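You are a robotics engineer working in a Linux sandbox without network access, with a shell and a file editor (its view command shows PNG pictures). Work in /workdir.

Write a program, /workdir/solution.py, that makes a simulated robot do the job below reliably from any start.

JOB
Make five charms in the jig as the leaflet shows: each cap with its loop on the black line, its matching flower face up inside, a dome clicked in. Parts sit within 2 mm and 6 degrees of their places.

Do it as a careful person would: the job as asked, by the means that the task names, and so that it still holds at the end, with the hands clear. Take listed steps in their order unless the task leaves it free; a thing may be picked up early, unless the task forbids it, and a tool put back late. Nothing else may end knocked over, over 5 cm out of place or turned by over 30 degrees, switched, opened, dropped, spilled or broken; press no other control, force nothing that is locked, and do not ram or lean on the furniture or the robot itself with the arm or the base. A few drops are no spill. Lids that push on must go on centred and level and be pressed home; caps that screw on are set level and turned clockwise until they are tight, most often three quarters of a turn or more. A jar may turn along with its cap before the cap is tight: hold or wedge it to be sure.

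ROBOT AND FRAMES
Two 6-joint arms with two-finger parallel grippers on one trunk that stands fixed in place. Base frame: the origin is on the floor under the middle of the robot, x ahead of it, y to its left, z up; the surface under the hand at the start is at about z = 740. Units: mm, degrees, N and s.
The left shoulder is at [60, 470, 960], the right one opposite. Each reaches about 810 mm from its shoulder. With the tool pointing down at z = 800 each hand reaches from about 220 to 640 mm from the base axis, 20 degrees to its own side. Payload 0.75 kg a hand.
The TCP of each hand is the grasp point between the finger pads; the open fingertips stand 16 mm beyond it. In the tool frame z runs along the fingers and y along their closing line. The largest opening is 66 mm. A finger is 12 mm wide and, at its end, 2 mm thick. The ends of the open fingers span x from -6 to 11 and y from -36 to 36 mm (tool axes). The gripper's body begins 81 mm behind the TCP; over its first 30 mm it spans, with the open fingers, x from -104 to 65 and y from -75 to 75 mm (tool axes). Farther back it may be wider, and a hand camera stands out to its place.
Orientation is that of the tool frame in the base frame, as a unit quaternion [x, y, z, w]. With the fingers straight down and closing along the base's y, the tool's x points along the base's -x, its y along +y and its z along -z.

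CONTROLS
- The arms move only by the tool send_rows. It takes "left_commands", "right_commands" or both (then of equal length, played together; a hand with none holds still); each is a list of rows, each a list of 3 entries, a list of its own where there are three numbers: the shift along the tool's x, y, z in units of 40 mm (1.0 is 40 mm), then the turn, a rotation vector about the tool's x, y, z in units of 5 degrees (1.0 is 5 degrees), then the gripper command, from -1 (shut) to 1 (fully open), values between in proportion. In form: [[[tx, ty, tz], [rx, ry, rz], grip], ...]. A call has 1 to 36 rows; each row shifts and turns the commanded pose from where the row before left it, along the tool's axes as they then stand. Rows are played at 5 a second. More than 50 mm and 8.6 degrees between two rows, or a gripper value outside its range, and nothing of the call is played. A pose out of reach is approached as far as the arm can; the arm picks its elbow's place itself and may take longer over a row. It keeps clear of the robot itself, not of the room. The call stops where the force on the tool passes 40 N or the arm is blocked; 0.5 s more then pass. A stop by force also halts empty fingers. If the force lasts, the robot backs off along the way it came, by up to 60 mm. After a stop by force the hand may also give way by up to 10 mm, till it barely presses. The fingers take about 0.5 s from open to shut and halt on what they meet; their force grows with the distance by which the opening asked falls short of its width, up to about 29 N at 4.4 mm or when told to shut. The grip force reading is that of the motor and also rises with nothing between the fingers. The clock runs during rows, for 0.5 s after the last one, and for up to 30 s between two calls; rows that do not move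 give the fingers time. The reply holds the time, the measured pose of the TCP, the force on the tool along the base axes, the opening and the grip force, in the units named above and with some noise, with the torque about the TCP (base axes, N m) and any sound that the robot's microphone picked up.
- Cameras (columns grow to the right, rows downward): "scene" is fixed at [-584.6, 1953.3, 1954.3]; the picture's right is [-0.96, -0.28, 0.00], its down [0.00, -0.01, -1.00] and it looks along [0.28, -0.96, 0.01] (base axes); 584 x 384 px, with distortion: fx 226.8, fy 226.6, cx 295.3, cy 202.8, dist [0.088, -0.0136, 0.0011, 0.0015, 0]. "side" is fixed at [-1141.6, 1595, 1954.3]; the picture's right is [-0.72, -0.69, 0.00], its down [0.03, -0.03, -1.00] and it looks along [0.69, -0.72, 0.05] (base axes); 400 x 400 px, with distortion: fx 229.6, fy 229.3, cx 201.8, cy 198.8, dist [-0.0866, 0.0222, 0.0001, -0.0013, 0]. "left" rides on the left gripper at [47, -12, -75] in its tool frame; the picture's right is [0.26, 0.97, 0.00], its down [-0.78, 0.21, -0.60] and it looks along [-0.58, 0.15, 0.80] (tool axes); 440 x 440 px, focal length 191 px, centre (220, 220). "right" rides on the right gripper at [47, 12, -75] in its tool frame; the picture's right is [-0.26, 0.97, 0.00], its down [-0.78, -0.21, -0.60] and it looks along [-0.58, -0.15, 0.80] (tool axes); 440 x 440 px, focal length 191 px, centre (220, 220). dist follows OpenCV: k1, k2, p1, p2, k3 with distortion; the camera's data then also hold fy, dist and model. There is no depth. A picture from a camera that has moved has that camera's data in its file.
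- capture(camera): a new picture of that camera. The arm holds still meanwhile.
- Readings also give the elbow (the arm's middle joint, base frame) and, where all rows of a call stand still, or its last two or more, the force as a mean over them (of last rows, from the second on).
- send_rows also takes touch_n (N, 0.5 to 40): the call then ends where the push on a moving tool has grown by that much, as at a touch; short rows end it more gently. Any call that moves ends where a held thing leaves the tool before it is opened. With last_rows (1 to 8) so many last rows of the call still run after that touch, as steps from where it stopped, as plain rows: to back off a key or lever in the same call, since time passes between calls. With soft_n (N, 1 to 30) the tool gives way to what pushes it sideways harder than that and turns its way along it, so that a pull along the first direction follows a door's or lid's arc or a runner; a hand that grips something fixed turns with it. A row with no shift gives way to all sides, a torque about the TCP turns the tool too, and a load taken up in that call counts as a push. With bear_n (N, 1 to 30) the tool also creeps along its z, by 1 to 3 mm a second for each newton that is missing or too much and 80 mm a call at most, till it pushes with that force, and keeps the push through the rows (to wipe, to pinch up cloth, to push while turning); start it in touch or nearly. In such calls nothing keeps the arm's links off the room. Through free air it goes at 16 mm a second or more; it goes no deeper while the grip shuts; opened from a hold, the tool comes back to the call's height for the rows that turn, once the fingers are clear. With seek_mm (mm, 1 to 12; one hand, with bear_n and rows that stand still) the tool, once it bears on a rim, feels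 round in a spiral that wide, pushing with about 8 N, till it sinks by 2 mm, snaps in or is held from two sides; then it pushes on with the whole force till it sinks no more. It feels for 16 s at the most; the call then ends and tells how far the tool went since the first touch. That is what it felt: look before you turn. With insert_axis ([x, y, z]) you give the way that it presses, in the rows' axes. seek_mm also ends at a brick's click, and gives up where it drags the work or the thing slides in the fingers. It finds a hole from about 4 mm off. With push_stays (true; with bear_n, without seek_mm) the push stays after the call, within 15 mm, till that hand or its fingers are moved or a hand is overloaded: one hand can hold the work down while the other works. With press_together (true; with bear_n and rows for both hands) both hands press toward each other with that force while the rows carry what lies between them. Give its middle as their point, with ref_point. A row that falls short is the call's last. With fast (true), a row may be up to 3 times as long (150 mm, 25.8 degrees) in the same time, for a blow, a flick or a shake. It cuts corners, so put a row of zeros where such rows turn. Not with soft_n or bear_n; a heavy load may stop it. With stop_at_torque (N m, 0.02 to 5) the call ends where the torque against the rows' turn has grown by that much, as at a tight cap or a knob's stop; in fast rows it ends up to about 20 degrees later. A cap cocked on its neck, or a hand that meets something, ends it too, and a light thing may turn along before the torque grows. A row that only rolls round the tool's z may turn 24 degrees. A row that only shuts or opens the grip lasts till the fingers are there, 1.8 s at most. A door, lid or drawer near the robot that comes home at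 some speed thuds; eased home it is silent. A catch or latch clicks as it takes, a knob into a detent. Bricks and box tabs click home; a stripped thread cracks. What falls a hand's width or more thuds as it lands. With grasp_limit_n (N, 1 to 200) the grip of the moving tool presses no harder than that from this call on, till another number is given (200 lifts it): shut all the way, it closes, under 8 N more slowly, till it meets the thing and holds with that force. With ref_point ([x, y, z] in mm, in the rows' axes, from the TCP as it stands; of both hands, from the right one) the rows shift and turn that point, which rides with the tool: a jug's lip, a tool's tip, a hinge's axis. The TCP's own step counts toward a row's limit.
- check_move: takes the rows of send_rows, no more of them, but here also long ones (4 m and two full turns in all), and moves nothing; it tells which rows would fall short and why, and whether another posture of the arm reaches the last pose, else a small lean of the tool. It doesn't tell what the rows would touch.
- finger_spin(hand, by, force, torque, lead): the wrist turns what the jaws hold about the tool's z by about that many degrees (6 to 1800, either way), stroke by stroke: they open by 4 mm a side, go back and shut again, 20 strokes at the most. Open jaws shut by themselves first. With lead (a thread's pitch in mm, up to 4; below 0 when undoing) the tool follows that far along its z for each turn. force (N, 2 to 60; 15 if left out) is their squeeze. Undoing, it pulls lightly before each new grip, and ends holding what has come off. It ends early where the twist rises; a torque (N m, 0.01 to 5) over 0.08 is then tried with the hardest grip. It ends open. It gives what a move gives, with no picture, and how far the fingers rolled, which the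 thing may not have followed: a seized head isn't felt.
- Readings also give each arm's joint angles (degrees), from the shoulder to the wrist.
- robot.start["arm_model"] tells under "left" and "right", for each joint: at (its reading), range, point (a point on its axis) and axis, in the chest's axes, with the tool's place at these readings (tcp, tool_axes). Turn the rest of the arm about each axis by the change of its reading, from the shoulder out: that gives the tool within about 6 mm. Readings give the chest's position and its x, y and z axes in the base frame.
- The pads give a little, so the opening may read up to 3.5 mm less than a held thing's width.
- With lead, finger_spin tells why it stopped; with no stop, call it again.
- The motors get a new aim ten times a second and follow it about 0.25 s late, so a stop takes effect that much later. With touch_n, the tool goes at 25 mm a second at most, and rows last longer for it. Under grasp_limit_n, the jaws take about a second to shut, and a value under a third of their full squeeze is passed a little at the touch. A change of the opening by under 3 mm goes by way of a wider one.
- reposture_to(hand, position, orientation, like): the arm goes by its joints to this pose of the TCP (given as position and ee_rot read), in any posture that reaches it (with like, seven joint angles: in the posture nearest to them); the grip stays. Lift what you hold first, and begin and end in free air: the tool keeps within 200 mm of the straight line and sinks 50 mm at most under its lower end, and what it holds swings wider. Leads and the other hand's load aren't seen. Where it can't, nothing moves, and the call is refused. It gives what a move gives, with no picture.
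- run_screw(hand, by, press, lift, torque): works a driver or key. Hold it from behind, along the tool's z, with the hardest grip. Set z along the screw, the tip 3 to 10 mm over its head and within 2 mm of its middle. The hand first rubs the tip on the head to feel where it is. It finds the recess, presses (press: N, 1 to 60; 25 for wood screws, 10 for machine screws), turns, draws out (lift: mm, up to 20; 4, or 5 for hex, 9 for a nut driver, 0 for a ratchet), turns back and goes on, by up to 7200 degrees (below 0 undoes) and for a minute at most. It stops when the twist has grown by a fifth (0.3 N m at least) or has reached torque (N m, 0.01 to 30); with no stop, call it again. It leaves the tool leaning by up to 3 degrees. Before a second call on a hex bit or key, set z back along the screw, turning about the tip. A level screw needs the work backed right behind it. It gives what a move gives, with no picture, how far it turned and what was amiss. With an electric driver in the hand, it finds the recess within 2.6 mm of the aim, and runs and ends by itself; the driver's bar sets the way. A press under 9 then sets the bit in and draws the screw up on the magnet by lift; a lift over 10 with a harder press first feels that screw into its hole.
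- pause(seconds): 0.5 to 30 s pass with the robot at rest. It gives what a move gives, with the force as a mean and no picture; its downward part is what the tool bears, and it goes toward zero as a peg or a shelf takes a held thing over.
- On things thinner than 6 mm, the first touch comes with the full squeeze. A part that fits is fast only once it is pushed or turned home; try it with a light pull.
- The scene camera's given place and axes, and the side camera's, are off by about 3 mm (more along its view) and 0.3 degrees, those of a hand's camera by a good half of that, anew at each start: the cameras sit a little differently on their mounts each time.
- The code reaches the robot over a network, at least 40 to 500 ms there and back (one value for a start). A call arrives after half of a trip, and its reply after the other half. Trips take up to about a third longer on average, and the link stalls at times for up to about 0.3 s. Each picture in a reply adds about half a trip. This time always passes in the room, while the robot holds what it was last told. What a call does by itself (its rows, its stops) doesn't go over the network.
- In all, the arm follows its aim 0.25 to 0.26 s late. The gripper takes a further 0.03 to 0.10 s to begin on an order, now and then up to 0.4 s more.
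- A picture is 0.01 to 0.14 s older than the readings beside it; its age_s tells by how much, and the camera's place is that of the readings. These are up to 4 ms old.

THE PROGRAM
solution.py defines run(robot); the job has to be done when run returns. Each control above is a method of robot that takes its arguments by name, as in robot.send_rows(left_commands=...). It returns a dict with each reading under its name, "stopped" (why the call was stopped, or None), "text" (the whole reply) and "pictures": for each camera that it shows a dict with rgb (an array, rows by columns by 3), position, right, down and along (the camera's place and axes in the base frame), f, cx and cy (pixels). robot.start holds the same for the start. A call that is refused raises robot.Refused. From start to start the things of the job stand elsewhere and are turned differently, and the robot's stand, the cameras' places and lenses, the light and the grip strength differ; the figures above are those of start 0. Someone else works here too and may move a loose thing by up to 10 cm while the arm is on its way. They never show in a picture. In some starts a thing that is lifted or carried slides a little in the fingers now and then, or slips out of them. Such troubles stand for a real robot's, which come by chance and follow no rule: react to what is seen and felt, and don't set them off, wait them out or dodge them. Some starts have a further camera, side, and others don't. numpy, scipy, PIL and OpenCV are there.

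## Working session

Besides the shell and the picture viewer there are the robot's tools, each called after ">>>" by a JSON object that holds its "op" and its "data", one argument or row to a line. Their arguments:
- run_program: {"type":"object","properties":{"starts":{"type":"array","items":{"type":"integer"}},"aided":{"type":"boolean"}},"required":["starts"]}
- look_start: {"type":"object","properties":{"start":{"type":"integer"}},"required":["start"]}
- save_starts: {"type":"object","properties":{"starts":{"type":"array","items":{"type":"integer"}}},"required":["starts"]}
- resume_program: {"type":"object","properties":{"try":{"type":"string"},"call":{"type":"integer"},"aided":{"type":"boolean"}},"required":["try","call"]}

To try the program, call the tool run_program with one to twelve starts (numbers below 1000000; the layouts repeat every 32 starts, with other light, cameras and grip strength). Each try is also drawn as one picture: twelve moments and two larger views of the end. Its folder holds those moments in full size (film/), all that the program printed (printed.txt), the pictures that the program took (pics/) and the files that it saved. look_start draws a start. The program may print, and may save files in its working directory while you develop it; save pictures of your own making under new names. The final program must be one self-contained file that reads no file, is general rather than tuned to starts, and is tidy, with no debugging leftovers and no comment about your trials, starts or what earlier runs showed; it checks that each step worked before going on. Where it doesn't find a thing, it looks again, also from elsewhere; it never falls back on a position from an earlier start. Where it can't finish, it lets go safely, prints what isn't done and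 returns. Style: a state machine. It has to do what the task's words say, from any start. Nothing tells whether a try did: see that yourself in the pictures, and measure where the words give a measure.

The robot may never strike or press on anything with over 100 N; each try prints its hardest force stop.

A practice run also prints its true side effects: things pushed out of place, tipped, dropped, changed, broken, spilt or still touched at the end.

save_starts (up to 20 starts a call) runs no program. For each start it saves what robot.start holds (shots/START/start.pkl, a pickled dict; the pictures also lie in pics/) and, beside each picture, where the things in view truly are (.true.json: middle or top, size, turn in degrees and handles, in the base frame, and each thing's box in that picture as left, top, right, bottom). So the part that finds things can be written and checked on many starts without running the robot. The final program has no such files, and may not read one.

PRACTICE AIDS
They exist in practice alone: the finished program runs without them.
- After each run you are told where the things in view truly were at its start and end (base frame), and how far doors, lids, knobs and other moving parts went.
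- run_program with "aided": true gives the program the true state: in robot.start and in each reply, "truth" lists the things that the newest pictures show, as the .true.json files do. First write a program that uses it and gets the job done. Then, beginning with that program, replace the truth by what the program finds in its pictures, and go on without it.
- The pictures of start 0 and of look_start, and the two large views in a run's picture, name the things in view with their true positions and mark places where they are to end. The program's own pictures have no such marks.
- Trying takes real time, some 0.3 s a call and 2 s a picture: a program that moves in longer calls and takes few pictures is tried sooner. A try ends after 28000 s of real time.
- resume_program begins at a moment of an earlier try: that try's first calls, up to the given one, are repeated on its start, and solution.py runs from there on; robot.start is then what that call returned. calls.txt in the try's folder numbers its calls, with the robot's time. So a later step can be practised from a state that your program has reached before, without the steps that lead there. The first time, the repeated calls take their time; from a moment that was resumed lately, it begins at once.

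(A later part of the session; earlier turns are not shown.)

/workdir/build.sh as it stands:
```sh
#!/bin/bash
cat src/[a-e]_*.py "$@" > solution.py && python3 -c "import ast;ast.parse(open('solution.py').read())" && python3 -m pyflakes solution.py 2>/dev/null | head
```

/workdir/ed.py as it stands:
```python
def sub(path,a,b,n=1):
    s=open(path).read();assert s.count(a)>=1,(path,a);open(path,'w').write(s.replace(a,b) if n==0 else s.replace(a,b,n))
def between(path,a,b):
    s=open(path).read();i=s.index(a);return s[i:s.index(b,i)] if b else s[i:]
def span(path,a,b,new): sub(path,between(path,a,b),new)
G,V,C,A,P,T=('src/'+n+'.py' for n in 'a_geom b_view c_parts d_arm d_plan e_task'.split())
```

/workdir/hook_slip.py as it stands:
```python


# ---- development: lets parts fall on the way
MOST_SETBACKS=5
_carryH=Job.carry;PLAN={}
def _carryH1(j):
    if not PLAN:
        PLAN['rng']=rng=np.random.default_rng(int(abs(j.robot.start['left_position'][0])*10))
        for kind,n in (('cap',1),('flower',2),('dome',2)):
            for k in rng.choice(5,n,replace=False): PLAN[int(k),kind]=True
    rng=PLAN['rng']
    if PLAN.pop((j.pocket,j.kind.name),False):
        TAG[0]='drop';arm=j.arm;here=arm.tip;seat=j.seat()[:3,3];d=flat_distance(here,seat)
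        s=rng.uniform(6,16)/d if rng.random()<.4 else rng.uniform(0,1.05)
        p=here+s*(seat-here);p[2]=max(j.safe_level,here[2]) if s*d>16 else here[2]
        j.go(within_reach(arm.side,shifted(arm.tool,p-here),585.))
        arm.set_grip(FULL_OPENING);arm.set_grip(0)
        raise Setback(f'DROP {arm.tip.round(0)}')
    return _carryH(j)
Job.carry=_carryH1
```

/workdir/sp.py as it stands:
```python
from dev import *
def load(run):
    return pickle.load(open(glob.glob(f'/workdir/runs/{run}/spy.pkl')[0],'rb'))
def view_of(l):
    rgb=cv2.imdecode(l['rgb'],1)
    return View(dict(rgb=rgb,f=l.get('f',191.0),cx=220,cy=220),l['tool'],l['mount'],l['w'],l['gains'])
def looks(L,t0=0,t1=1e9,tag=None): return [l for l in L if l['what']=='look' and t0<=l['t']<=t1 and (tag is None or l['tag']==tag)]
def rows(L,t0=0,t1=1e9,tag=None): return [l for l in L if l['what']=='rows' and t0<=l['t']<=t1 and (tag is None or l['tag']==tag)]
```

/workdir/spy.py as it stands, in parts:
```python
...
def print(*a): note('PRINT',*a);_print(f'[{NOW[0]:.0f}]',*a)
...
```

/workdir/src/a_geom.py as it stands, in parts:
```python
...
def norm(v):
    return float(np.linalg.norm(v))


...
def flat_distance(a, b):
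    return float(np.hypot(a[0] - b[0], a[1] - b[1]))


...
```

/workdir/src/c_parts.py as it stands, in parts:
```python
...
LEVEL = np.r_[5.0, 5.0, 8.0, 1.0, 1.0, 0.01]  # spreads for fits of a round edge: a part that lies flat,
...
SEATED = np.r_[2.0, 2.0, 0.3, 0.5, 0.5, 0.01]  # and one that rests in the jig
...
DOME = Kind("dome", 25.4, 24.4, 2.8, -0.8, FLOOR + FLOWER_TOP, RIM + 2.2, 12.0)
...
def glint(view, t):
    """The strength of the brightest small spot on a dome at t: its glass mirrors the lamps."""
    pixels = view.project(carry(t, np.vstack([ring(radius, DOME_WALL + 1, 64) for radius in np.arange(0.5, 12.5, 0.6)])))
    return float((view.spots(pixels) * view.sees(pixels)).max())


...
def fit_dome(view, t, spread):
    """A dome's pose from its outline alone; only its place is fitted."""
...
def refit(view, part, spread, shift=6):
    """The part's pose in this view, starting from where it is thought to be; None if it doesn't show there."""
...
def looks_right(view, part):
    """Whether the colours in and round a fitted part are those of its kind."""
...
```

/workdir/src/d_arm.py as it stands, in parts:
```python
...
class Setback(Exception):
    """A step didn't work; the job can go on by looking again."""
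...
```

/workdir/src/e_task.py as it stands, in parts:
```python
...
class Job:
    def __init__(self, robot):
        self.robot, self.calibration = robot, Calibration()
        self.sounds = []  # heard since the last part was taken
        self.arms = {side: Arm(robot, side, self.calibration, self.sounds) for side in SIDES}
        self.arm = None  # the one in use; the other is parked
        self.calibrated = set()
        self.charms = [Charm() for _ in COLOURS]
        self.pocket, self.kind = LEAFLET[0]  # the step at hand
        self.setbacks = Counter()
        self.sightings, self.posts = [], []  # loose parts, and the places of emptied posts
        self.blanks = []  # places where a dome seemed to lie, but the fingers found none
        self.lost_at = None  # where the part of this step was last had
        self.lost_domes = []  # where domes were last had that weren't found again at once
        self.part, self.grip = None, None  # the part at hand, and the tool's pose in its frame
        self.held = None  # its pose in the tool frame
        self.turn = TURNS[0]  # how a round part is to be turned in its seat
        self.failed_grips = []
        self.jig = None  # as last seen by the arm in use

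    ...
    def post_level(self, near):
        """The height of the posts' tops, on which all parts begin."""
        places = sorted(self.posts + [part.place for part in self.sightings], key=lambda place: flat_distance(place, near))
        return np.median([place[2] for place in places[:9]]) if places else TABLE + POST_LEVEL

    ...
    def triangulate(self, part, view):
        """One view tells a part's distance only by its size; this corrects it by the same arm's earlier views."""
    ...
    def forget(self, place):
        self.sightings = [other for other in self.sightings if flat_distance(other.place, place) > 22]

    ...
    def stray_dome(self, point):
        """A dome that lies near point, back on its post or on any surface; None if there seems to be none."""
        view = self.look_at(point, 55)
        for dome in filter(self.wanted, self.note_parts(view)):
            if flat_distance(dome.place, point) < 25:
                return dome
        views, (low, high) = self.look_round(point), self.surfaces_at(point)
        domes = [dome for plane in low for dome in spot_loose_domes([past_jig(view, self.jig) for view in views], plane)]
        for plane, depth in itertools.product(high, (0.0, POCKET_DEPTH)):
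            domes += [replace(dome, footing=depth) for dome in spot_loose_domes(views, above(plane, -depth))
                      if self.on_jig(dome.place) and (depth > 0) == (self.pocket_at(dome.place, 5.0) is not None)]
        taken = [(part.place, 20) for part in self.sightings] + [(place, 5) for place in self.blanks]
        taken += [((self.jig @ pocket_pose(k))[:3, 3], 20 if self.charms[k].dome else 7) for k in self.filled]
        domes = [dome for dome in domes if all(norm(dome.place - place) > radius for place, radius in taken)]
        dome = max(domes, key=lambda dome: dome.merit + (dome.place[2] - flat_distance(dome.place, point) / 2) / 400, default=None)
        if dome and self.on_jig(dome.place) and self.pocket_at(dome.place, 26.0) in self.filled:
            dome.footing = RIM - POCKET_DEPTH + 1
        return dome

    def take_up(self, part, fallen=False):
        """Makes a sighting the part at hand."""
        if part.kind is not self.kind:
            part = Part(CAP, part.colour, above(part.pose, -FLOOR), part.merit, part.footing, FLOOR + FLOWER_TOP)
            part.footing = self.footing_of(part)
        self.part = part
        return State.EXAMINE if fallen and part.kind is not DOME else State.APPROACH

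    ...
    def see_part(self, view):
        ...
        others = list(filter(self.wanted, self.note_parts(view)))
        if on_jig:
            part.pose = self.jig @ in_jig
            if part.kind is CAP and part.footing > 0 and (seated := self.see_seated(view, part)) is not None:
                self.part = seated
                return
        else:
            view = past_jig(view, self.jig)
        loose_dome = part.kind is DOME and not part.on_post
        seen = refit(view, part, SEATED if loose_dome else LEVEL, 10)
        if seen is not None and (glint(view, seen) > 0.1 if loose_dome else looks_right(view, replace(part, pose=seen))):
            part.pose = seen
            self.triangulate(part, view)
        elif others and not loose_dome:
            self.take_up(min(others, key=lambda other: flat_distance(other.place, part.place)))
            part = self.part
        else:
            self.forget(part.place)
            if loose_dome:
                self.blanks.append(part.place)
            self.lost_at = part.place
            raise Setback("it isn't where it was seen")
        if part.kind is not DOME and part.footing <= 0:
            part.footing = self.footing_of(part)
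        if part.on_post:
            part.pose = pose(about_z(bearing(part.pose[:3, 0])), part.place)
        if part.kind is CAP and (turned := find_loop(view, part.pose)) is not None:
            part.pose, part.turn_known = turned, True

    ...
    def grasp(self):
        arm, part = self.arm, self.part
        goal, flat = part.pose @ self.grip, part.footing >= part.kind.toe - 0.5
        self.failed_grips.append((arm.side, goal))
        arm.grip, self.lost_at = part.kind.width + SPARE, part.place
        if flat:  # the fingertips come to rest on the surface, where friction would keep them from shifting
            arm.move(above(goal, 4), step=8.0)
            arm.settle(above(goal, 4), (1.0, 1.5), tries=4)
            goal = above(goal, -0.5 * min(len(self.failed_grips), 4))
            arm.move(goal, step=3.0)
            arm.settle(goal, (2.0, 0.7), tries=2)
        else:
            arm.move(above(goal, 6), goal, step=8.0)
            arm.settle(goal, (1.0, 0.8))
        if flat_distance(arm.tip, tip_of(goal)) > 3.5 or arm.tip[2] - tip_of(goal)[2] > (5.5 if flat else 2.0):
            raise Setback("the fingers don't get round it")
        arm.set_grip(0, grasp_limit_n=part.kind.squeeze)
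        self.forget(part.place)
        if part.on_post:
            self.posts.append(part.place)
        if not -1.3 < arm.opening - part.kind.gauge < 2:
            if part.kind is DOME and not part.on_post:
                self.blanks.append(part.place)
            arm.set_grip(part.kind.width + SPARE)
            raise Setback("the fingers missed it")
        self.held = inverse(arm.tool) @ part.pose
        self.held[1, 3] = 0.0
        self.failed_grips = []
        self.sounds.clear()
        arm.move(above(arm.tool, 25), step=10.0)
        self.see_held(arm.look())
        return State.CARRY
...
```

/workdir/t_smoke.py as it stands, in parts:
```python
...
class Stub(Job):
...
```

```bash
cd /workdir && cat src/b_view.py
```

```text
# ---------------------------------------------------------------------------- pictures and edge fitting

@dataclass
class Edges:
    """Points on a thing's edges. Going along direction, the colour rises by contrast toward the right."""
    points: np.ndarray
    directions: np.ndarray
    contrast: np.ndarray

    def __add__(self, other):
        return Edges(*(np.vstack([a, b]) for a, b in zip(vars(self).values(), vars(other).values())))

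    def __getitem__(self, keep):
        return Edges(*(a[keep] for a in vars(self).values()))


NO_EDGES = Edges(*np.zeros((3, 0, 3)))
BRIGHTER, DARKER = np.ones(3), -np.ones(3)


def edges_through(points, directions, contrast):
    return Edges(points, unit(directions), np.tile(contrast / np.abs(contrast).sum(), (len(points), 1)))


def line(a, b, count, contrast):
    a, b = np.array(a, float), np.array(b, float)
    return edges_through(a + (np.arange(count)[:, None] + 0.5) / count * (b - a), np.tile(b - a, (count, 1)), contrast)


def ring(radius, z=0.0, count=36, start=0.0, end=360.0):
    angles = np.radians(start + (np.arange(count) + 0.5) / count * (end - start))
    return np.c_[radius * np.cos(angles), radius * np.sin(angles), np.full(count, z)]


def arc(centre, radius, count, contrast, start=0.0, end=360.0):
    """An edge round centre; contrast is the outside's colour less the inside's."""
    spokes = ring(radius, 0.0, count, start, end)
    return edges_through(spokes + centre, np.cross((0, 0, 1), spokes), contrast)


def rectangle(x0, x1, y0, y1, spacing, contrast):
    corners = [(x0, y0, 0), (x1, y0, 0), (x1, y1, 0), (x0, y1, 0), (x0, y0, 0)]
    return sum((line(a, b, max(1, round(norm(np.subtract(a, b)) / spacing)), contrast)
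                for a, b in zip(corners, corners[1:])), NO_EDGES)


def finger_edges(opening):
    """The outline of the two fingertips, in the tool frame."""
    result = NO_EDGES
    for s in (-1, 1):
        def at(x, y, z):
            return x, s * (opening / 2 + y), z
        for a, b, count in ((at(7.8, 0, 15.63), at(-0.1, 0, 15.63), 6),
                            (at(-2.3, 0.27, 12.63), at(-11.5, 2.7, -14.37), 14),
                            (at(11.9, 10.39, -2.37), at(9.5, 1.99, 12.63), 14)):
            result += line(*(a, b)[::s], count, BRIGHTER)
    return result


FINGER_BLOCKS = (  # corners of convex blocks that cover a finger; y counts outward from its inner face
    [(9.2, 0, 15.8), (9.2, 0.6, 15.8), (-1.5, 0, 15.8), (-28, 6.5, -62), (-28, 28, -62), (16.5, 3.5, -28), (16.5, 26, -28)],
    [(16.5, 3.5, -28), (16.5, 26, -28), (23, 4, -35), (23, 28, -35), (25, 5, -48), (25, 30, -48),
     (19, 6, -70), (19, 36, -70), (-20, 6, -62), (-20, 30, -62)],
)


@dataclass
class Fit:
    pose: np.ndarray
    support: float  # share of the visible edge points that lie on an edge of the picture
    count: int  # how many do
    covariance: np.ndarray


class View:
    """One picture of a hand camera, with the pose that the hand had."""

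    def __init__(self, picture, tool, mount, opening, gains):
        self.rgb = np.asarray(picture["rgb"], np.float32) * gains.astype(np.float32)
        self.shade = np.log(self.rgb.mean(-1) + 10)
        self.focal = picture["f"]
        self.centre = np.array([picture["cx"], picture["cy"]]) - 0.5
        self.tool, self.mount = tool, mount
        self.free = np.zeros(self.rgb.shape[:2], np.uint8)
        self.free[3:-12, 3:-3] = 1
        for block, s in itertools.product(FINGER_BLOCKS, (-1, 1)):
            self.hide(carry(tool, (np.array(block, float) + (0, opening / 2, 0)) * (1, s, 1)))

    @property
    def camera(self):
        return self.tool @ self.mount

    def eye(self, t):
        """The camera's place in the frame t."""
        return carry(inverse(t), self.camera[:3, 3])

    def project(self, points):
        p = carry(inverse(self.camera), points)
        return self.centre + self.focal * p[..., :2] / np.maximum(p[..., 2:], 1.0)

    def on_level(self, pixels, z):
        """Where the rays through these pixels meet the level z."""
        pixels, camera = np.asarray(pixels, float), self.camera
        rays = np.concatenate([(pixels - self.centre) / self.focal, np.ones_like(pixels[..., :1])], -1) @ camera[:3, :3].T
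        return camera[:3, 3] + rays * (z - camera[2, 3]) / np.minimum(rays[..., 2:], -1e-3)

    def hide(self, points):
        """Marks what lies behind the hull of these points as not to be seen."""
        points = points[carry(inverse(self.camera), points)[:, 2] > 5]
        if len(points):
            hull = cv2.convexHull(self.project(points).round().astype(np.int32))
            self.free = self.free.copy()
            cv2.fillConvexPoly(self.free, hull, 0)
            cv2.polylines(self.free, [hull], True, 0, 3)

    @staticmethod
    def _sample(image, pixels, how):
        flat = pixels.reshape(-1, 2).astype(np.float32)
        grid = np.resize(flat, (len(flat) // 1024 + 1, 1024, 2))
        values = cv2.remap(image, grid, None, how, borderMode=cv2.BORDER_REPLICATE)
        return values.reshape(-1, *image.shape[2:])[:len(flat)].reshape(*pixels.shape[:-1], *image.shape[2:])

    def colours(self, pixels):
        return self._sample(self.rgb, pixels, cv2.INTER_LINEAR)

    def shades(self, pixels):
        return self._sample(self.shade, pixels, cv2.INTER_LINEAR)

    def spots(self, pixels):
        """How much whiter these pixels are than everything a few pixels round them."""
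        return self._sample(self._spots, pixels, cv2.INTER_NEAREST)

    @cached_property
    def _spots(self):
        white, rim = np.log(self.rgb.min(-1) + 10), np.zeros((13, 13), np.uint8)
        return white - cv2.dilate(white, cv2.circle(rim, (6, 6), 6, 1))

    def colours_at(self, points):
        return self.colours(self.project(points))

    def sees(self, pixels):
        return self._sample(self.free, pixels, cv2.INTER_NEAREST) > 0

    def lay(self, edges, t):
        """The pixels of a thing's edge points, and the edges' normals there."""
        pixels = self.project(carry(t, edges.points))
        along = unit(self.project(carry(t, edges.points + 0.1 * edges.directions)) - pixels)
        return pixels, along[:, ::-1] * (-1, 1)

    def best_shift(self, edges, pixels, normals, reach):
        """The shift in the picture at which the edges as a whole meet most contrast."""
        steps = np.arange(-reach, reach + 0.1, 1.0 if reach <= 12 else 2.0)
        shifts = np.array(list(itertools.product(steps, steps)))
        at = pixels + shifts[:, None]
        outer, inner = self.colours(at + 1.5 * normals), self.colours(at - 1.5 * normals)
        rise = ((outer - inner) * edges.contrast).sum(-1) / ((outer + inner).mean(-1) / 2 + 10)
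        return shifts[np.argmax((np.clip(rise, -0.25, 0.25) * self.sees(at)).sum(1))]

    def find_edges(self, edges, pixels, normals, reach, least):
        """How far along each normal the picture's edge lies, and whether there is one."""
        steps = np.arange(-reach - 1.5, reach + 1.51, 0.5)
        at = pixels[:, None] + steps[:, None] * normals[:, None]
        profile = sum(self.colours(at + k * (normals[:, ::-1] * (1, -1))[:, None]) for k in (-0.8, 0, 0.8)) / 3
        level = np.einsum("nmc,nc->nm", profile, edges.contrast)
        rise, steps = (level[:, 4:] - level[:, :-4]) / (profile.mean((1, 2))[:, None] + 10), steps[2:-2]
        peak = np.zeros_like(rise)
        peak[:, 1:-1] = (rise[:, 1:-1] >= rise[:, :-2]) & (rise[:, 1:-1] >= rise[:, 2:])
        merit = peak * rise * np.exp(-0.25 * (steps / reach) ** 2)
        rows, best = np.arange(len(rise)), np.clip(np.argmax(merit, 1), 1, len(steps) - 2)
        before, top, after = (rise[rows, best + k] for k in (-1, 0, 1))
        offset = steps[best] + np.clip(0.25 * (before - after) / np.minimum(before - 2 * top + after, -1e-9), -0.5, 0.5)
        return offset, (merit[rows, best] > 0) & (top > least)

    def fit(self, model, t, spread, shift=8, reaches=(4, 2.5, 1.5), least=0.04):
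        """Fits a thing's pose to the picture, starting from t, which is known to within spread.

        model gives the edges that face the camera, from the camera's place in the thing's frame.
        """
        start, prior = t, np.diag(1 / np.square(spread))
        for reach in ([0] if shift else []) + list(reaches):
            edges = model(self.eye(t))
            pixels, normals = self.lay(edges, t)
            visible = self.sees(pixels + 1.5 * normals) & self.sees(pixels - 1.5 * normals)
            if visible.sum() < 8:
                return Fit(start, 0.0, 0, np.linalg.inv(prior))
            edges, pixels, normals = edges[visible], pixels[visible], normals[visible]
            if reach:
                offset, found = self.find_edges(edges, pixels, normals, reach, least)
            else:
                offset, found = normals @ self.best_shift(edges, pixels, normals, shift), np.ones(len(pixels), bool)
            target, scale = pixels + offset[:, None] * normals, max(0.4, reach / 3) if reach else 50.0
            for _ in range(3):
                local = inverse(self.camera) @ t
                p = carry(local, edges.points)
                misfit = ((self.centre + self.focal * p[:, :2] / p[:, 2:] - target) * normals).sum(1)
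                slope = self.focal / p[:, 2:] * np.c_[normals, -(normals * p[:, :2]).sum(1) / p[:, 2]] @ local[:3, :3]
                slope = np.c_[slope, np.radians(np.cross(edges.points, slope))]
                weighted = slope.T * (found / (1 + (misfit / scale) ** 2))
                information = weighted @ slope + prior
                t = varied(t, -np.linalg.solve(information, weighted @ misfit + prior @ difference(start, t)))
        good = found & (np.abs(misfit) < 0.9)
        return Fit(t, float(good.mean()), int(good.sum()), np.linalg.inv(information))


def fit_mount(view, opening):
    """The camera's true place on the hand, from where the fingertips show; None if they don't show well."""
    view.free[:] = 1
    edges = finger_edges(opening)
    fit = view.fit(lambda eye: edges, view.tool, [3.0] * 3 + [0.01] * 3, shift=9, reaches=(5, 3, 2, 1.5), least=0.12)
    return inverse(fit.pose) @ view.camera if fit.support > 0.85 else None


# ---------------------------------------------------------------------------- the jig

JIG_HALF = np.array([140.0, 36.0])  # its frame: middle of the top face, x toward pocket 5, y toward the lines
PITCH, POCKET_Y, POCKET_RADIUS, POCKET_DEPTH, LABEL_Y = 52.0, 2.0, 16.7, 4.2, -26.4
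LABEL_RGB = np.array([[200, 45, 55], [240, 195, 45], [50, 95, 190], [50, 160, 80], [135, 65, 180]], float)
WHITE_RGB, WOOD_RGB = np.array([235.0, 232.0, 222.0]), np.array([215.0, 160.0, 110.0])
HUES = np.array([355.0, 45.0, 218.0, 135.0, 277.0])
JIG_TOP = 769.0  # about


def pocket_x(pocket):
    return (pocket - 2) * PITCH


def past_jig(view, jig):
    """The view for things that lie lower than the jig's top, which may hide them."""
    view, outline = copy.copy(view), rectangle(-140, 140, -36, 36, 6, BRIGHTER).points
    view.hide(carry(jig, np.vstack([outline, outline - (0, 0, 10)])))
    return view


def jig_edges(filled=()):
    result = rectangle(-140, 140, -36, 36, 9, np.array([-1, 0, 0.8])) + rectangle(-135, 135, -33.95, -18.8, 4.5, WOOD_RGB - WHITE_RGB)
    for pocket in range(5):
        x, rise = pocket_x(pocket), WHITE_RGB - LABEL_RGB[pocket]
        result += arc((x + 11.75, LABEL_Y, 0), 6.73, 6, rise, -70, 70) + arc((x - 11.75, LABEL_Y, 0), 6.73, 6, rise, 110, 250)
        mark = rectangle(x - 1.02, x + 1.02, 19.7, 34.75, 2.5, BRIGHTER)
        result += mark[mark.points[:, 1] > 28] if pocket in filled else mark + arc((x, POCKET_Y, 0), POCKET_RADIUS, 20, BRIGHTER)
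    return result


def colour_masks(rgb, least_saturation):
    """For each of the five colours, the pixels that have it."""
    hue, saturation, value = np.moveaxis(cv2.cvtColor(np.ascontiguousarray(rgb, np.float32), cv2.COLOR_RGB2HSV), -1, 0)
    widths, floors = (17, 9, 24, 38, 30), least_saturation + np.array([0.17, 0.27, 0.05, 0.0, 0.0])
    return [(np.abs(wrap(hue - h)) < w) & (saturation > s) & (value > 28) for h, w, s in zip(HUES, widths, floors)]


def guess_jig(view):
    """Rough poses of the jig, the likeliest first, from its row of coloured labels."""
    spots = []
    for pocket, mask in enumerate(colour_masks(cv2.GaussianBlur(view.rgb, (0, 0), 0.8), 0.28)):
        for contour in cv2.findContours(mask.astype(np.uint8) & view.free, cv2.RETR_EXTERNAL, cv2.CHAIN_APPROX_NONE)[0]:
            outline = view.on_level(contour[:, 0], JIG_TOP)[:, :2].astype(np.float32)
            moments = cv2.moments(cv2.convexHull(outline))
            if len(contour) > 10 and 110 < moments["m00"] < 900:
                spots.append((pocket, np.array([moments["m10"], moments["m01"]]) / moments["m00"]))
    guesses = {}
    for (i, a), (j, b) in itertools.combinations(spots, 2):
        if i == j or not 0.8 < norm(b - a) / abs(j - i) / PITCH < 1.25:
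            continue
        step = (b - a) / (j - i)
        members = tuple(n for n, (k, c) in enumerate(spots) if norm(a + (k - i) * step - c) < 7)
        pockets, places = np.array([spots[n][0] for n in members]), np.array([spots[n][1] for n in members])
        step, middle = np.polyfit(pockets - 2, places, 1)
        eye = view.camera[:3, 3]
        label = eye + (np.r_[middle, JIG_TOP] - eye) * PITCH / norm(step)
        guesses[members] = pose(about_z(bearing(step)), label) @ pose(None, (0, -LABEL_Y, 0))
    return [guesses[members] for members in sorted(guesses, key=len, reverse=True)[:3]]


def fit_jig(view, expected, filled):
    """The jig's pose in this view, looked for first where it is expected and then anywhere; or None."""
    edges = jig_edges(filled)

    def settled(t, spread, shift, reaches):
        fit = view.fit(lambda eye: edges, t, spread, shift, reaches)
        return fit if fit.support > 0.68 and fit.count > 45 else None

    loose = np.r_[[20.0] * 3, [6.0] * 3]
    fit = None if expected is None else settled(expected, loose, 8, (5, 3, 2, 1.5, 1.5))
    if fit and fit.support > 0.8:
        return fit
    for guess in guess_jig(view):
        tries = [settled(guess @ pose(turn((roll, 0, 0))), loose, 8, (8, 6, 4, 3, 2, 1.5, 1.5)) for roll in (0, -8, 8)]
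        tries = [t for t in tries + [fit] if t]
        if tries:
            return max(tries, key=lambda t: t.count)
    return fit


def colour_gains(view, jig):
    """Gains on red, green and blue that make the jig's label strip white; None if too little of it shows."""
    pixels = view.project(carry(jig, [(x + dx, LABEL_Y + dy, 0) for x in (-78, -26, 26, 78)
                                      for dx in (-2, 0, 2) for dy in (-3, 0, 3)]))
    colours = view.colours(pixels)[view.sees(pixels)]
    if len(colours) < 9:
        return None
    gains = np.median(WHITE_RGB / colours, 0)
    return gains / gains.mean()
```

```bash
cd /workdir && ./build.sh && cat dev.py && cat > t_s2.py <<'E'
exec(open('t_smoke.py').read().split("C=pickle")[0])
C=pickle.load(open('loose.pkl','rb'))
print(len(C),C[0].keys())
for c in C:
    j=Stub([c['views'][min(i,len(c['views'])-1)] for i in (3,0,1,4,2,3,3,3)]);j.kind=DOME;j.lost_at=c['tip'];j.posts=[np.array([500,-200,757+c['off'][2]])]*9
    try:
        p=j.stray_dome(np.r_[c['tip'][:2],j.post_level(c['tip'])])
        if p is None: print(c['run'],c['how'],c['z'],'none');continue
        out=[]
        for l in c['views']:
            v=view_of(l);f=fit_dome(v,p.pose,SEATED);out.append(f'{f.support:.2f}/{glint(v,f.pose):.2f}')
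        print(c['run'],c['how'],c['z'],(p.place-c['p']+(0,0,4)).round(),p.footing,round(p.merit,2),' '.join(out))
    except Setback as e: print(c['run'],'setback',e)
E
time python3 t_s2.py
```

```text
import pickle,glob,json,sys,time
for _f in sorted(glob.glob('/workdir/src/[a-e]_*.py')): exec(compile(open(_f).read(),_f,'exec'))
np.set_printoptions(precision=2,suppress=True,linewidth=170)
def show(view,pts=(),scale=2,box=None,mask=False,gamma=1):
    img=np.clip(view.rgb,0,255).copy()
    if gamma!=1: img=255*(img/255)**gamma
    if mask: img[view.free==0]=img[view.free==0]*.6+np.array([60,0,60])
    im=cv2.resize(img.astype('u1')[...,::-1],None,fx=scale,fy=scale,interpolation=cv2.INTER_CUBIC).copy()
    for uv,col in pts:
        for u,v in np.clip(uv,-999,999): cv2.circle(im,(int((u+.5)*scale*16),int((v+.5)*scale*16)),12,col,-1,cv2.LINE_AA,4)
    if box is not None:
        w=round((box[2]-box[0])*scale);h=round((box[3]-box[1])*scale)
        im=cv2.warpAffine(im,np.float32([[1,0,-int(box[0]*scale)],[0,1,-int(box[1]*scale)]]),(w,h))
    return im
def label(im,t): cv2.putText(im,str(t),(2,12),0,.4,(0,255,255),1);return im
def grid(ims,cols):
    ims=ims+[0*ims[0]]*(-len(ims)%cols)
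    return np.vstack([np.hstack(ims[i:i+cols]) for i in range(0,len(ims),cols)])
def campose(p):
    u,_,v=np.linalg.svd(np.array([p['right'],p['down'],p['along']]).T);return pose(u@v,p['position'])
48 dict_keys(['run', 'how', 'tip', 'p', 'tilt', 'off', 'views', 'others', 'z'])
021_start130 0 761.0 [ 1. -0. -3.] -8.0 0.2 0.52/0.80 0.60/0.88 0.49/0.84 0.52/0.96 0.59/0.06 0.59/0.92
021_start130 1 753.0 [ 1. -0.  0.] 0.0 0.66 0.52/0.47 0.37/0.88 0.41/0.34 0.47/0.55 0.57/0.25 0.61/0.53
021_start130 2 776.0 [ 3. -2. -1.] 0.0 0.75 0.49/0.83 0.44/0.80 0.67/0.66 0.47/0.10 0.48/0.86 0.47/0.69
021_start130 3 744.0 [ 0. -2.  9.] 0.0 0.56 0.51/0.27 0.48/0.29 0.41/0.04 0.42/0.28 0.48/0.10 0.52/0.19
021_start133 0 761.0 [-1. -0.  1.] -8.0 0.17 0.49/0.80 0.56/0.89 0.51/0.78 0.59/0.87 0.72/0.90 0.59/0.11
021_start133 1 753.0 [-1. -1.  0.] 0.0 0.77 0.44/0.85 0.53/0.80 0.56/0.66 0.47/0.85 0.61/0.05 0.67/0.60
021_start133 2 753.0 [0. 0. 0.] 0.0 0.77 0.50/0.88 0.54/0.91 0.42/0.63 0.51/0.83 0.64/0.92 0.60/0.59
021_start133 3 744.0 [2. 3. 0.] 0.0 0.77 0.53/0.73 0.48/0.80 0.57/0.70 0.51/0.81 0.44/0.88 0.77/0.57
021_start136 0 761.0 [ 0.  1. -0.] -8.0 0.18 0.43/0.65 0.47/0.71 0.46/0.08 0.49/0.62 0.67/0.09 0.55/0.59
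021_start136 1 753.0 [39. -7. -9.] 0.0 0.61 0.48/0.56 0.43/0.68 0.43/0.93 0.46/0.66 0.47/-0.00 0.51/0.66
021_start136 2 753.0 [0. 1. 0.] 0.0 0.62 0.40/0.56 0.39/0.64 0.50/0.49 0.46/0.62 0.51/0.62 0.62/0.42
021_start136 3 772.0 [-3.  6. -9.] 0.0 0.65 0.45/0.61 0.44/0.62 0.44/0.55 0.53/0.66 0.46/0.61 0.50/0.47
021_start136 4 773.0 [-0. -0.  3.] 0.0 0.62 0.43/0.61 0.46/0.53 0.41/0.57 0.44/0.07 0.44/0.54 0.43/0.38
021_start139 0 761.0 [ 1. -0. -1.] -8.0 0.21 0.46/0.68 0.46/0.83 0.42/0.11 0.40/0.79 0.55/0.73 0.56/-0.00
021_start139 1 775.0 [ 0.  3. -3.] 0.0 0.53 0.56/0.19 0.45/0.35 0.50/0.11 0.56/0.16 0.46/0.08 0.53/0.03
021_start139 2 775.0 [ 0.  1. -1.] 0.0 0.66 0.39/0.55 0.51/0.87 0.45/0.50 0.39/0.28 0.35/0.90 0.55/0.07
021_start139 3 744.0 [ 1. -0.  0.] 0.0 0.62 0.44/0.83 0.43/0.80 0.36/0.61 0.45/0.84 0.38/0.78 0.67/0.61
021_start139 4 771.0 [24.  7.  4.] 0.0 0.59 0.35/0.25 0.45/0.07 0.46/0.33 0.28/0.21 0.33/0.79 0.33/0.07
021_start142 0 761.0 [-4. -0. -0.] -8.0 0.27 0.50/0.86 0.54/0.56 0.48/0.70 0.55/0.54 0.63/0.69 0.63/0.06
021_start142 1 753.0 [-2. -1.  0.] 0.0 0.64 0.54/0.43 0.44/0.56 0.52/0.36 0.52/0.51 0.51/0.62 0.59/0.32
021_start142 2 753.0 [ 1. -0.  0.] 0.0 0.72 0.44/0.59 0.45/0.59 0.43/0.55 0.51/0.63 0.50/0.59 0.57/0.56
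021_start142 3 770.0 [ 2.  0. -1.] 0.0 0.7 0.49/0.48 0.53/0.42 0.53/0.54 0.57/0.61 0.53/0.57 0.53/0.30
021_start142 4 776.0 [1. 1. 3.] 0.0 0.63 0.49/0.55 0.60/0.41 0.41/0.56 0.51/0.08 0.41/0.51 0.43/0.46
021_start145 0 761.0 [-1.  1. -1.] -8.0 0.24 0.52/0.57 0.53/0.60 0.43/0.17 0.48/0.57 0.73/0.08 0.61/0.56
021_start145 1 753.0 [-0. -1.  0.] 0.0 0.56 0.49/0.45 0.47/0.47 0.45/0.37 0.50/0.54 0.56/0.07 0.56/0.09
021_start145 2 753.0 [-2. -1.  0.] 0.0 0.62 0.44/0.47 0.37/0.61 0.43/0.39 0.47/0.53 0.44/0.59 0.63/0.36
021_start145 3 770.0 [-0.  2.  0.] 0.0 0.64 0.52/0.64 0.45/0.48 0.53/0.32 0.51/0.63 0.47/0.58 0.63/0.27
021_start145 4 769.0 [18. 35.  2.] 0.0 0.7 0.36/0.60 0.46/0.61 0.45/0.53 0.39/0.58 0.60/0.43 0.59/0.32
021_start148 0 761.0 [-5. -1. -1.] -8.0 0.15 0.46/0.50 0.45/0.84 0.43/0.18 0.42/0.83 0.44/0.36 0.53/-0.00
021_start148 1 753.0 none
021_start148 2 775.0 [-0. -0. -3.] 0.0 0.65 0.36/0.74 0.37/0.81 0.47/0.39 0.36/0.30 0.42/0.85 0.40/0.56
021_start148 3 744.0 [-1. -1.  0.] 0.0 0.64 0.38/0.82 0.29/0.84 0.36/0.24 0.32/0.86 0.59/0.41
021_start148 4 744.0 [-46.   0.   0.] 0.0 0.58 0.69/0.43 0.70/0.59 0.04/-0.00 0.59/0.15 0.54/0.35 0.71/0.43
021_start151 0 761.0 [ 1. -1. -3.] -8.0 0.22 0.49/0.84 0.65/0.90 0.46/0.33 0.58/0.89 0.64/0.84 0.64/0.01
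021_start151 1 753.0 [ 2. -1. -9.] 0.0 0.74 0.63/0.54 0.54/0.84 0.59/0.56 0.59/0.65 0.60/0.97 0.65/-0.00
021_start151 2 744.0 [2. 0. 0.] 0.0 0.8 0.28/-0.00 0.76/0.56 0.76/0.61 0.00/-0.00 0.56/0.94 0.77/0.53
021_start151 3 744.0 [0. 0. 0.] 0.0 0.79 0.52/0.84 0.52/0.86 0.56/0.87 0.51/0.86 0.46/0.93 0.71/0.53
021_start151 4 766.0 none
021_start154 0 761.0 [-4.  2.  1.] -8.0 0.21 0.44/0.58 0.45/0.71 0.43/0.09 0.38/0.98 0.58/0.77 0.51/0.52
021_start154 1 753.0 [-4. -4.  0.] 0.0 0.57 0.46/0.58 0.39/0.77 0.43/0.56 0.38/0.57 0.46/0.56 0.55/0.58
021_start154 2 753.0 [-5. -1.  0.] 0.0 0.62 0.48/0.61 0.57/0.78 0.48/0.62 0.49/0.71 0.60/0.19 0.43/0.54
021_start154 3 744.0 [-1.  1.  0.] 0.0 0.71 0.42/0.80 0.40/0.70 0.47/0.73 0.41/0.69 0.47/0.77 0.61/0.58
021_start154 4 779.0 [ 1. -1.  2.] 0.0 0.66 0.34/0.67 0.49/0.55 0.48/0.78 0.43/0.24 0.46/0.06 0.42/0.05
021_start157 0 761.0 [-1.  1. -2.] -8.0 0.21 0.46/0.71 0.52/0.85 0.42/0.19 0.49/0.78 0.68/0.05 0.58/0.18
021_start157 1 753.0 [18. 40. -9.] 0.0 0.85 0.53/0.42 0.56/0.82 0.84/1.02 0.48/0.52 0.59/0.07 0.55/0.04
021_start157 2 775.0 [-0.  0. -0.] 0.0 0.78 0.53/0.62 0.48/0.78 0.58/0.33 0.49/0.26 0.61/0.53 0.60/0.58
021_start157 3 744.0 [-1.  3.  0.] 0.0 0.63 0.44/0.76 0.39/0.76 0.38/0.60 0.47/0.80 0.45/0.73 0.71/0.51
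021_start157 4 771.0 [ 5.  7. -2.] 4.2 0.62 0.45/0.55 0.41/0.70 0.45/0.79 0.38/0.33 0.47/0.74 0.45/0.55
real	2m14.845s
user	1m34.033s
sys	0m6.155s
```

```bash
cd /workdir && python3 - <<'E'
from ed import *
span(T,'''        loose_dome = part.kind is DOME and not part.on_post
        seen = refit''','''        if part.kind is not DOME and part.footing <= 0:''','''        if part.kind is DOME and not part.on_post:  # too faint for one view to say that it is gone; the fingers will tell
            part.pose = fit_dome(view, part.pose, SEATED).pose
            return
        seen = refit(view, part, LEVEL, 10)
        if seen is not None and looks_right(view, replace(part, pose=seen)):
            part.pose = seen
            self.triangulate(part, view)
        elif others:
            self.take_up(min(others, key=lambda other: flat_distance(other.place, part.place)))
            part = self.part
        else:
            self.forget(part.place)
            self.lost_at = part.place
            raise Setback("it isn't where it was seen")
''')
sub(T,'''        taken = [(part.place, 20) for part in self.sightings] + [(place, 5) for place in self.blanks]
''','''        for dome in domes:
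            dome.merit -= 0.12 * sum(norm(dome.place - place) < 5 for place in self.misses)
        taken = [(part.place, 20) for part in self.sightings]
''')
sub(T,'''domes = [dome for dome in domes if all(norm''','''domes = [dome for dome in domes if dome.merit > 0.48 and all(norm''')
sub(T,'''        self.blanks = []  # places where a dome seemed to lie, but the fingers found none
''','''        self.misses = []  # where the fingers have tried in vain since they last held a part
''')
sub(T,'''        self.failed_grips.append((arm.side, goal))
        arm.grip,''','''        self.failed_grips.append((arm.side, goal))
        self.misses.append(part.place)
        arm.grip,''')
sub(T,'''            if part.kind is DOME and not part.on_post:
                self.blanks.append(part.place)
''','')
sub(T,'''        self.failed_grips = []
        self.sounds.clear()''','''        self.failed_grips, self.misses = [], []
        self.sounds.clear()''')
E
grep -n blanks src/*.py; ./build.sh spy.py hook_slip.py; timeout 500 python3 t_smoke.py 2>&1 | tail -22
```

```text
021_start130 0 761.0 APPROACH [ 1. -0. -3.] -8.0 0.2 GRASP
021_start130 1 753.0 APPROACH [ 1. -0.  0.] 0.0 0.66 GRASP
021_start130 2 776.0 APPROACH [ 3. -2. -1.] 0.0 0.75 GRASP
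021_start130 3 744.0 APPROACH [ 0. -2.  9.] 0.0 0.56 GRASP
021_start133 0 761.0 APPROACH [-1. -0.  1.] -8.0 0.17 GRASP
021_start133 1 753.0 APPROACH [-1. -1.  0.] 0.0 0.77 GRASP
021_start133 2 753.0 APPROACH [0. 0. 0.] 0.0 0.77 GRASP
021_start133 3 744.0 APPROACH [2. 3. 0.] 0.0 0.77 GRASP
021_start136 0 761.0 APPROACH [ 0.  1. -0.] -8.0 0.18 GRASP
021_start136 1 753.0 APPROACH [39. -7. -9.] 0.0 0.61 GRASP
021_start136 2 753.0 APPROACH [0. 1. 0.] 0.0 0.62 GRASP
021_start136 3 772.0 APPROACH [-3.  6. -9.] 0.0 0.65 GRASP
021_start136 4 773.0 APPROACH [-0. -0.  3.] 0.0 0.62 GRASP
021_start139 0 761.0 APPROACH [ 1. -0. -1.] -8.0 0.21 GRASP
022_start160 ('red flower disc', [571.0, -72.0, 755.0], 88.0, 23) EXAMINE [576. -70. 747.] 23 [575. -70. 748.] 23 -1.8856871736930907 GRASP
022_start170 ('red flower disc', [570.0, -74.0, 755.0], 84.0, 24) EXAMINE [571. -76. 758.] 23 [569. -78. 761.] 24 -1.9909148885405445 GRASP
022_start175 ('red flower disc', [612.0, -136.0, 754.0], 85.0, 21) EXAMINE [ 616. -137.  744.] 0 [ 607. -140.  751.] 22 -1.8566306228415759 GRASP
022_start187 ('green charm cap', [522.0, 219.0, 756.0], -80.0, 19) EXAMINE [527. 213. 752.] 13 [527. 213. 756.] 22 -1.8636333154889388 GRASP
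022_start172 ('blue charm cap', [405.0, -62.0, 771.0], -141.0, 3) EXAMINE [404. -60. 761.] 0 [404. -60. 761.] 2 0.0 GRASP
022_start163 ('red charm cap', [377.0, -76.0, 743.0], -56.0, 0) EXAMINE [373. -78. 739.] 0 [373. -78. 740.] 0 -8.0 GRASP
022_start181 ('yellow charm cap', [482.0, 158.0, 756.0], -98.0, 27) EXAMINE [482. 153. 748.] 24 [482. 153. 750.] 31 -2.5447697932318 GRASP
```

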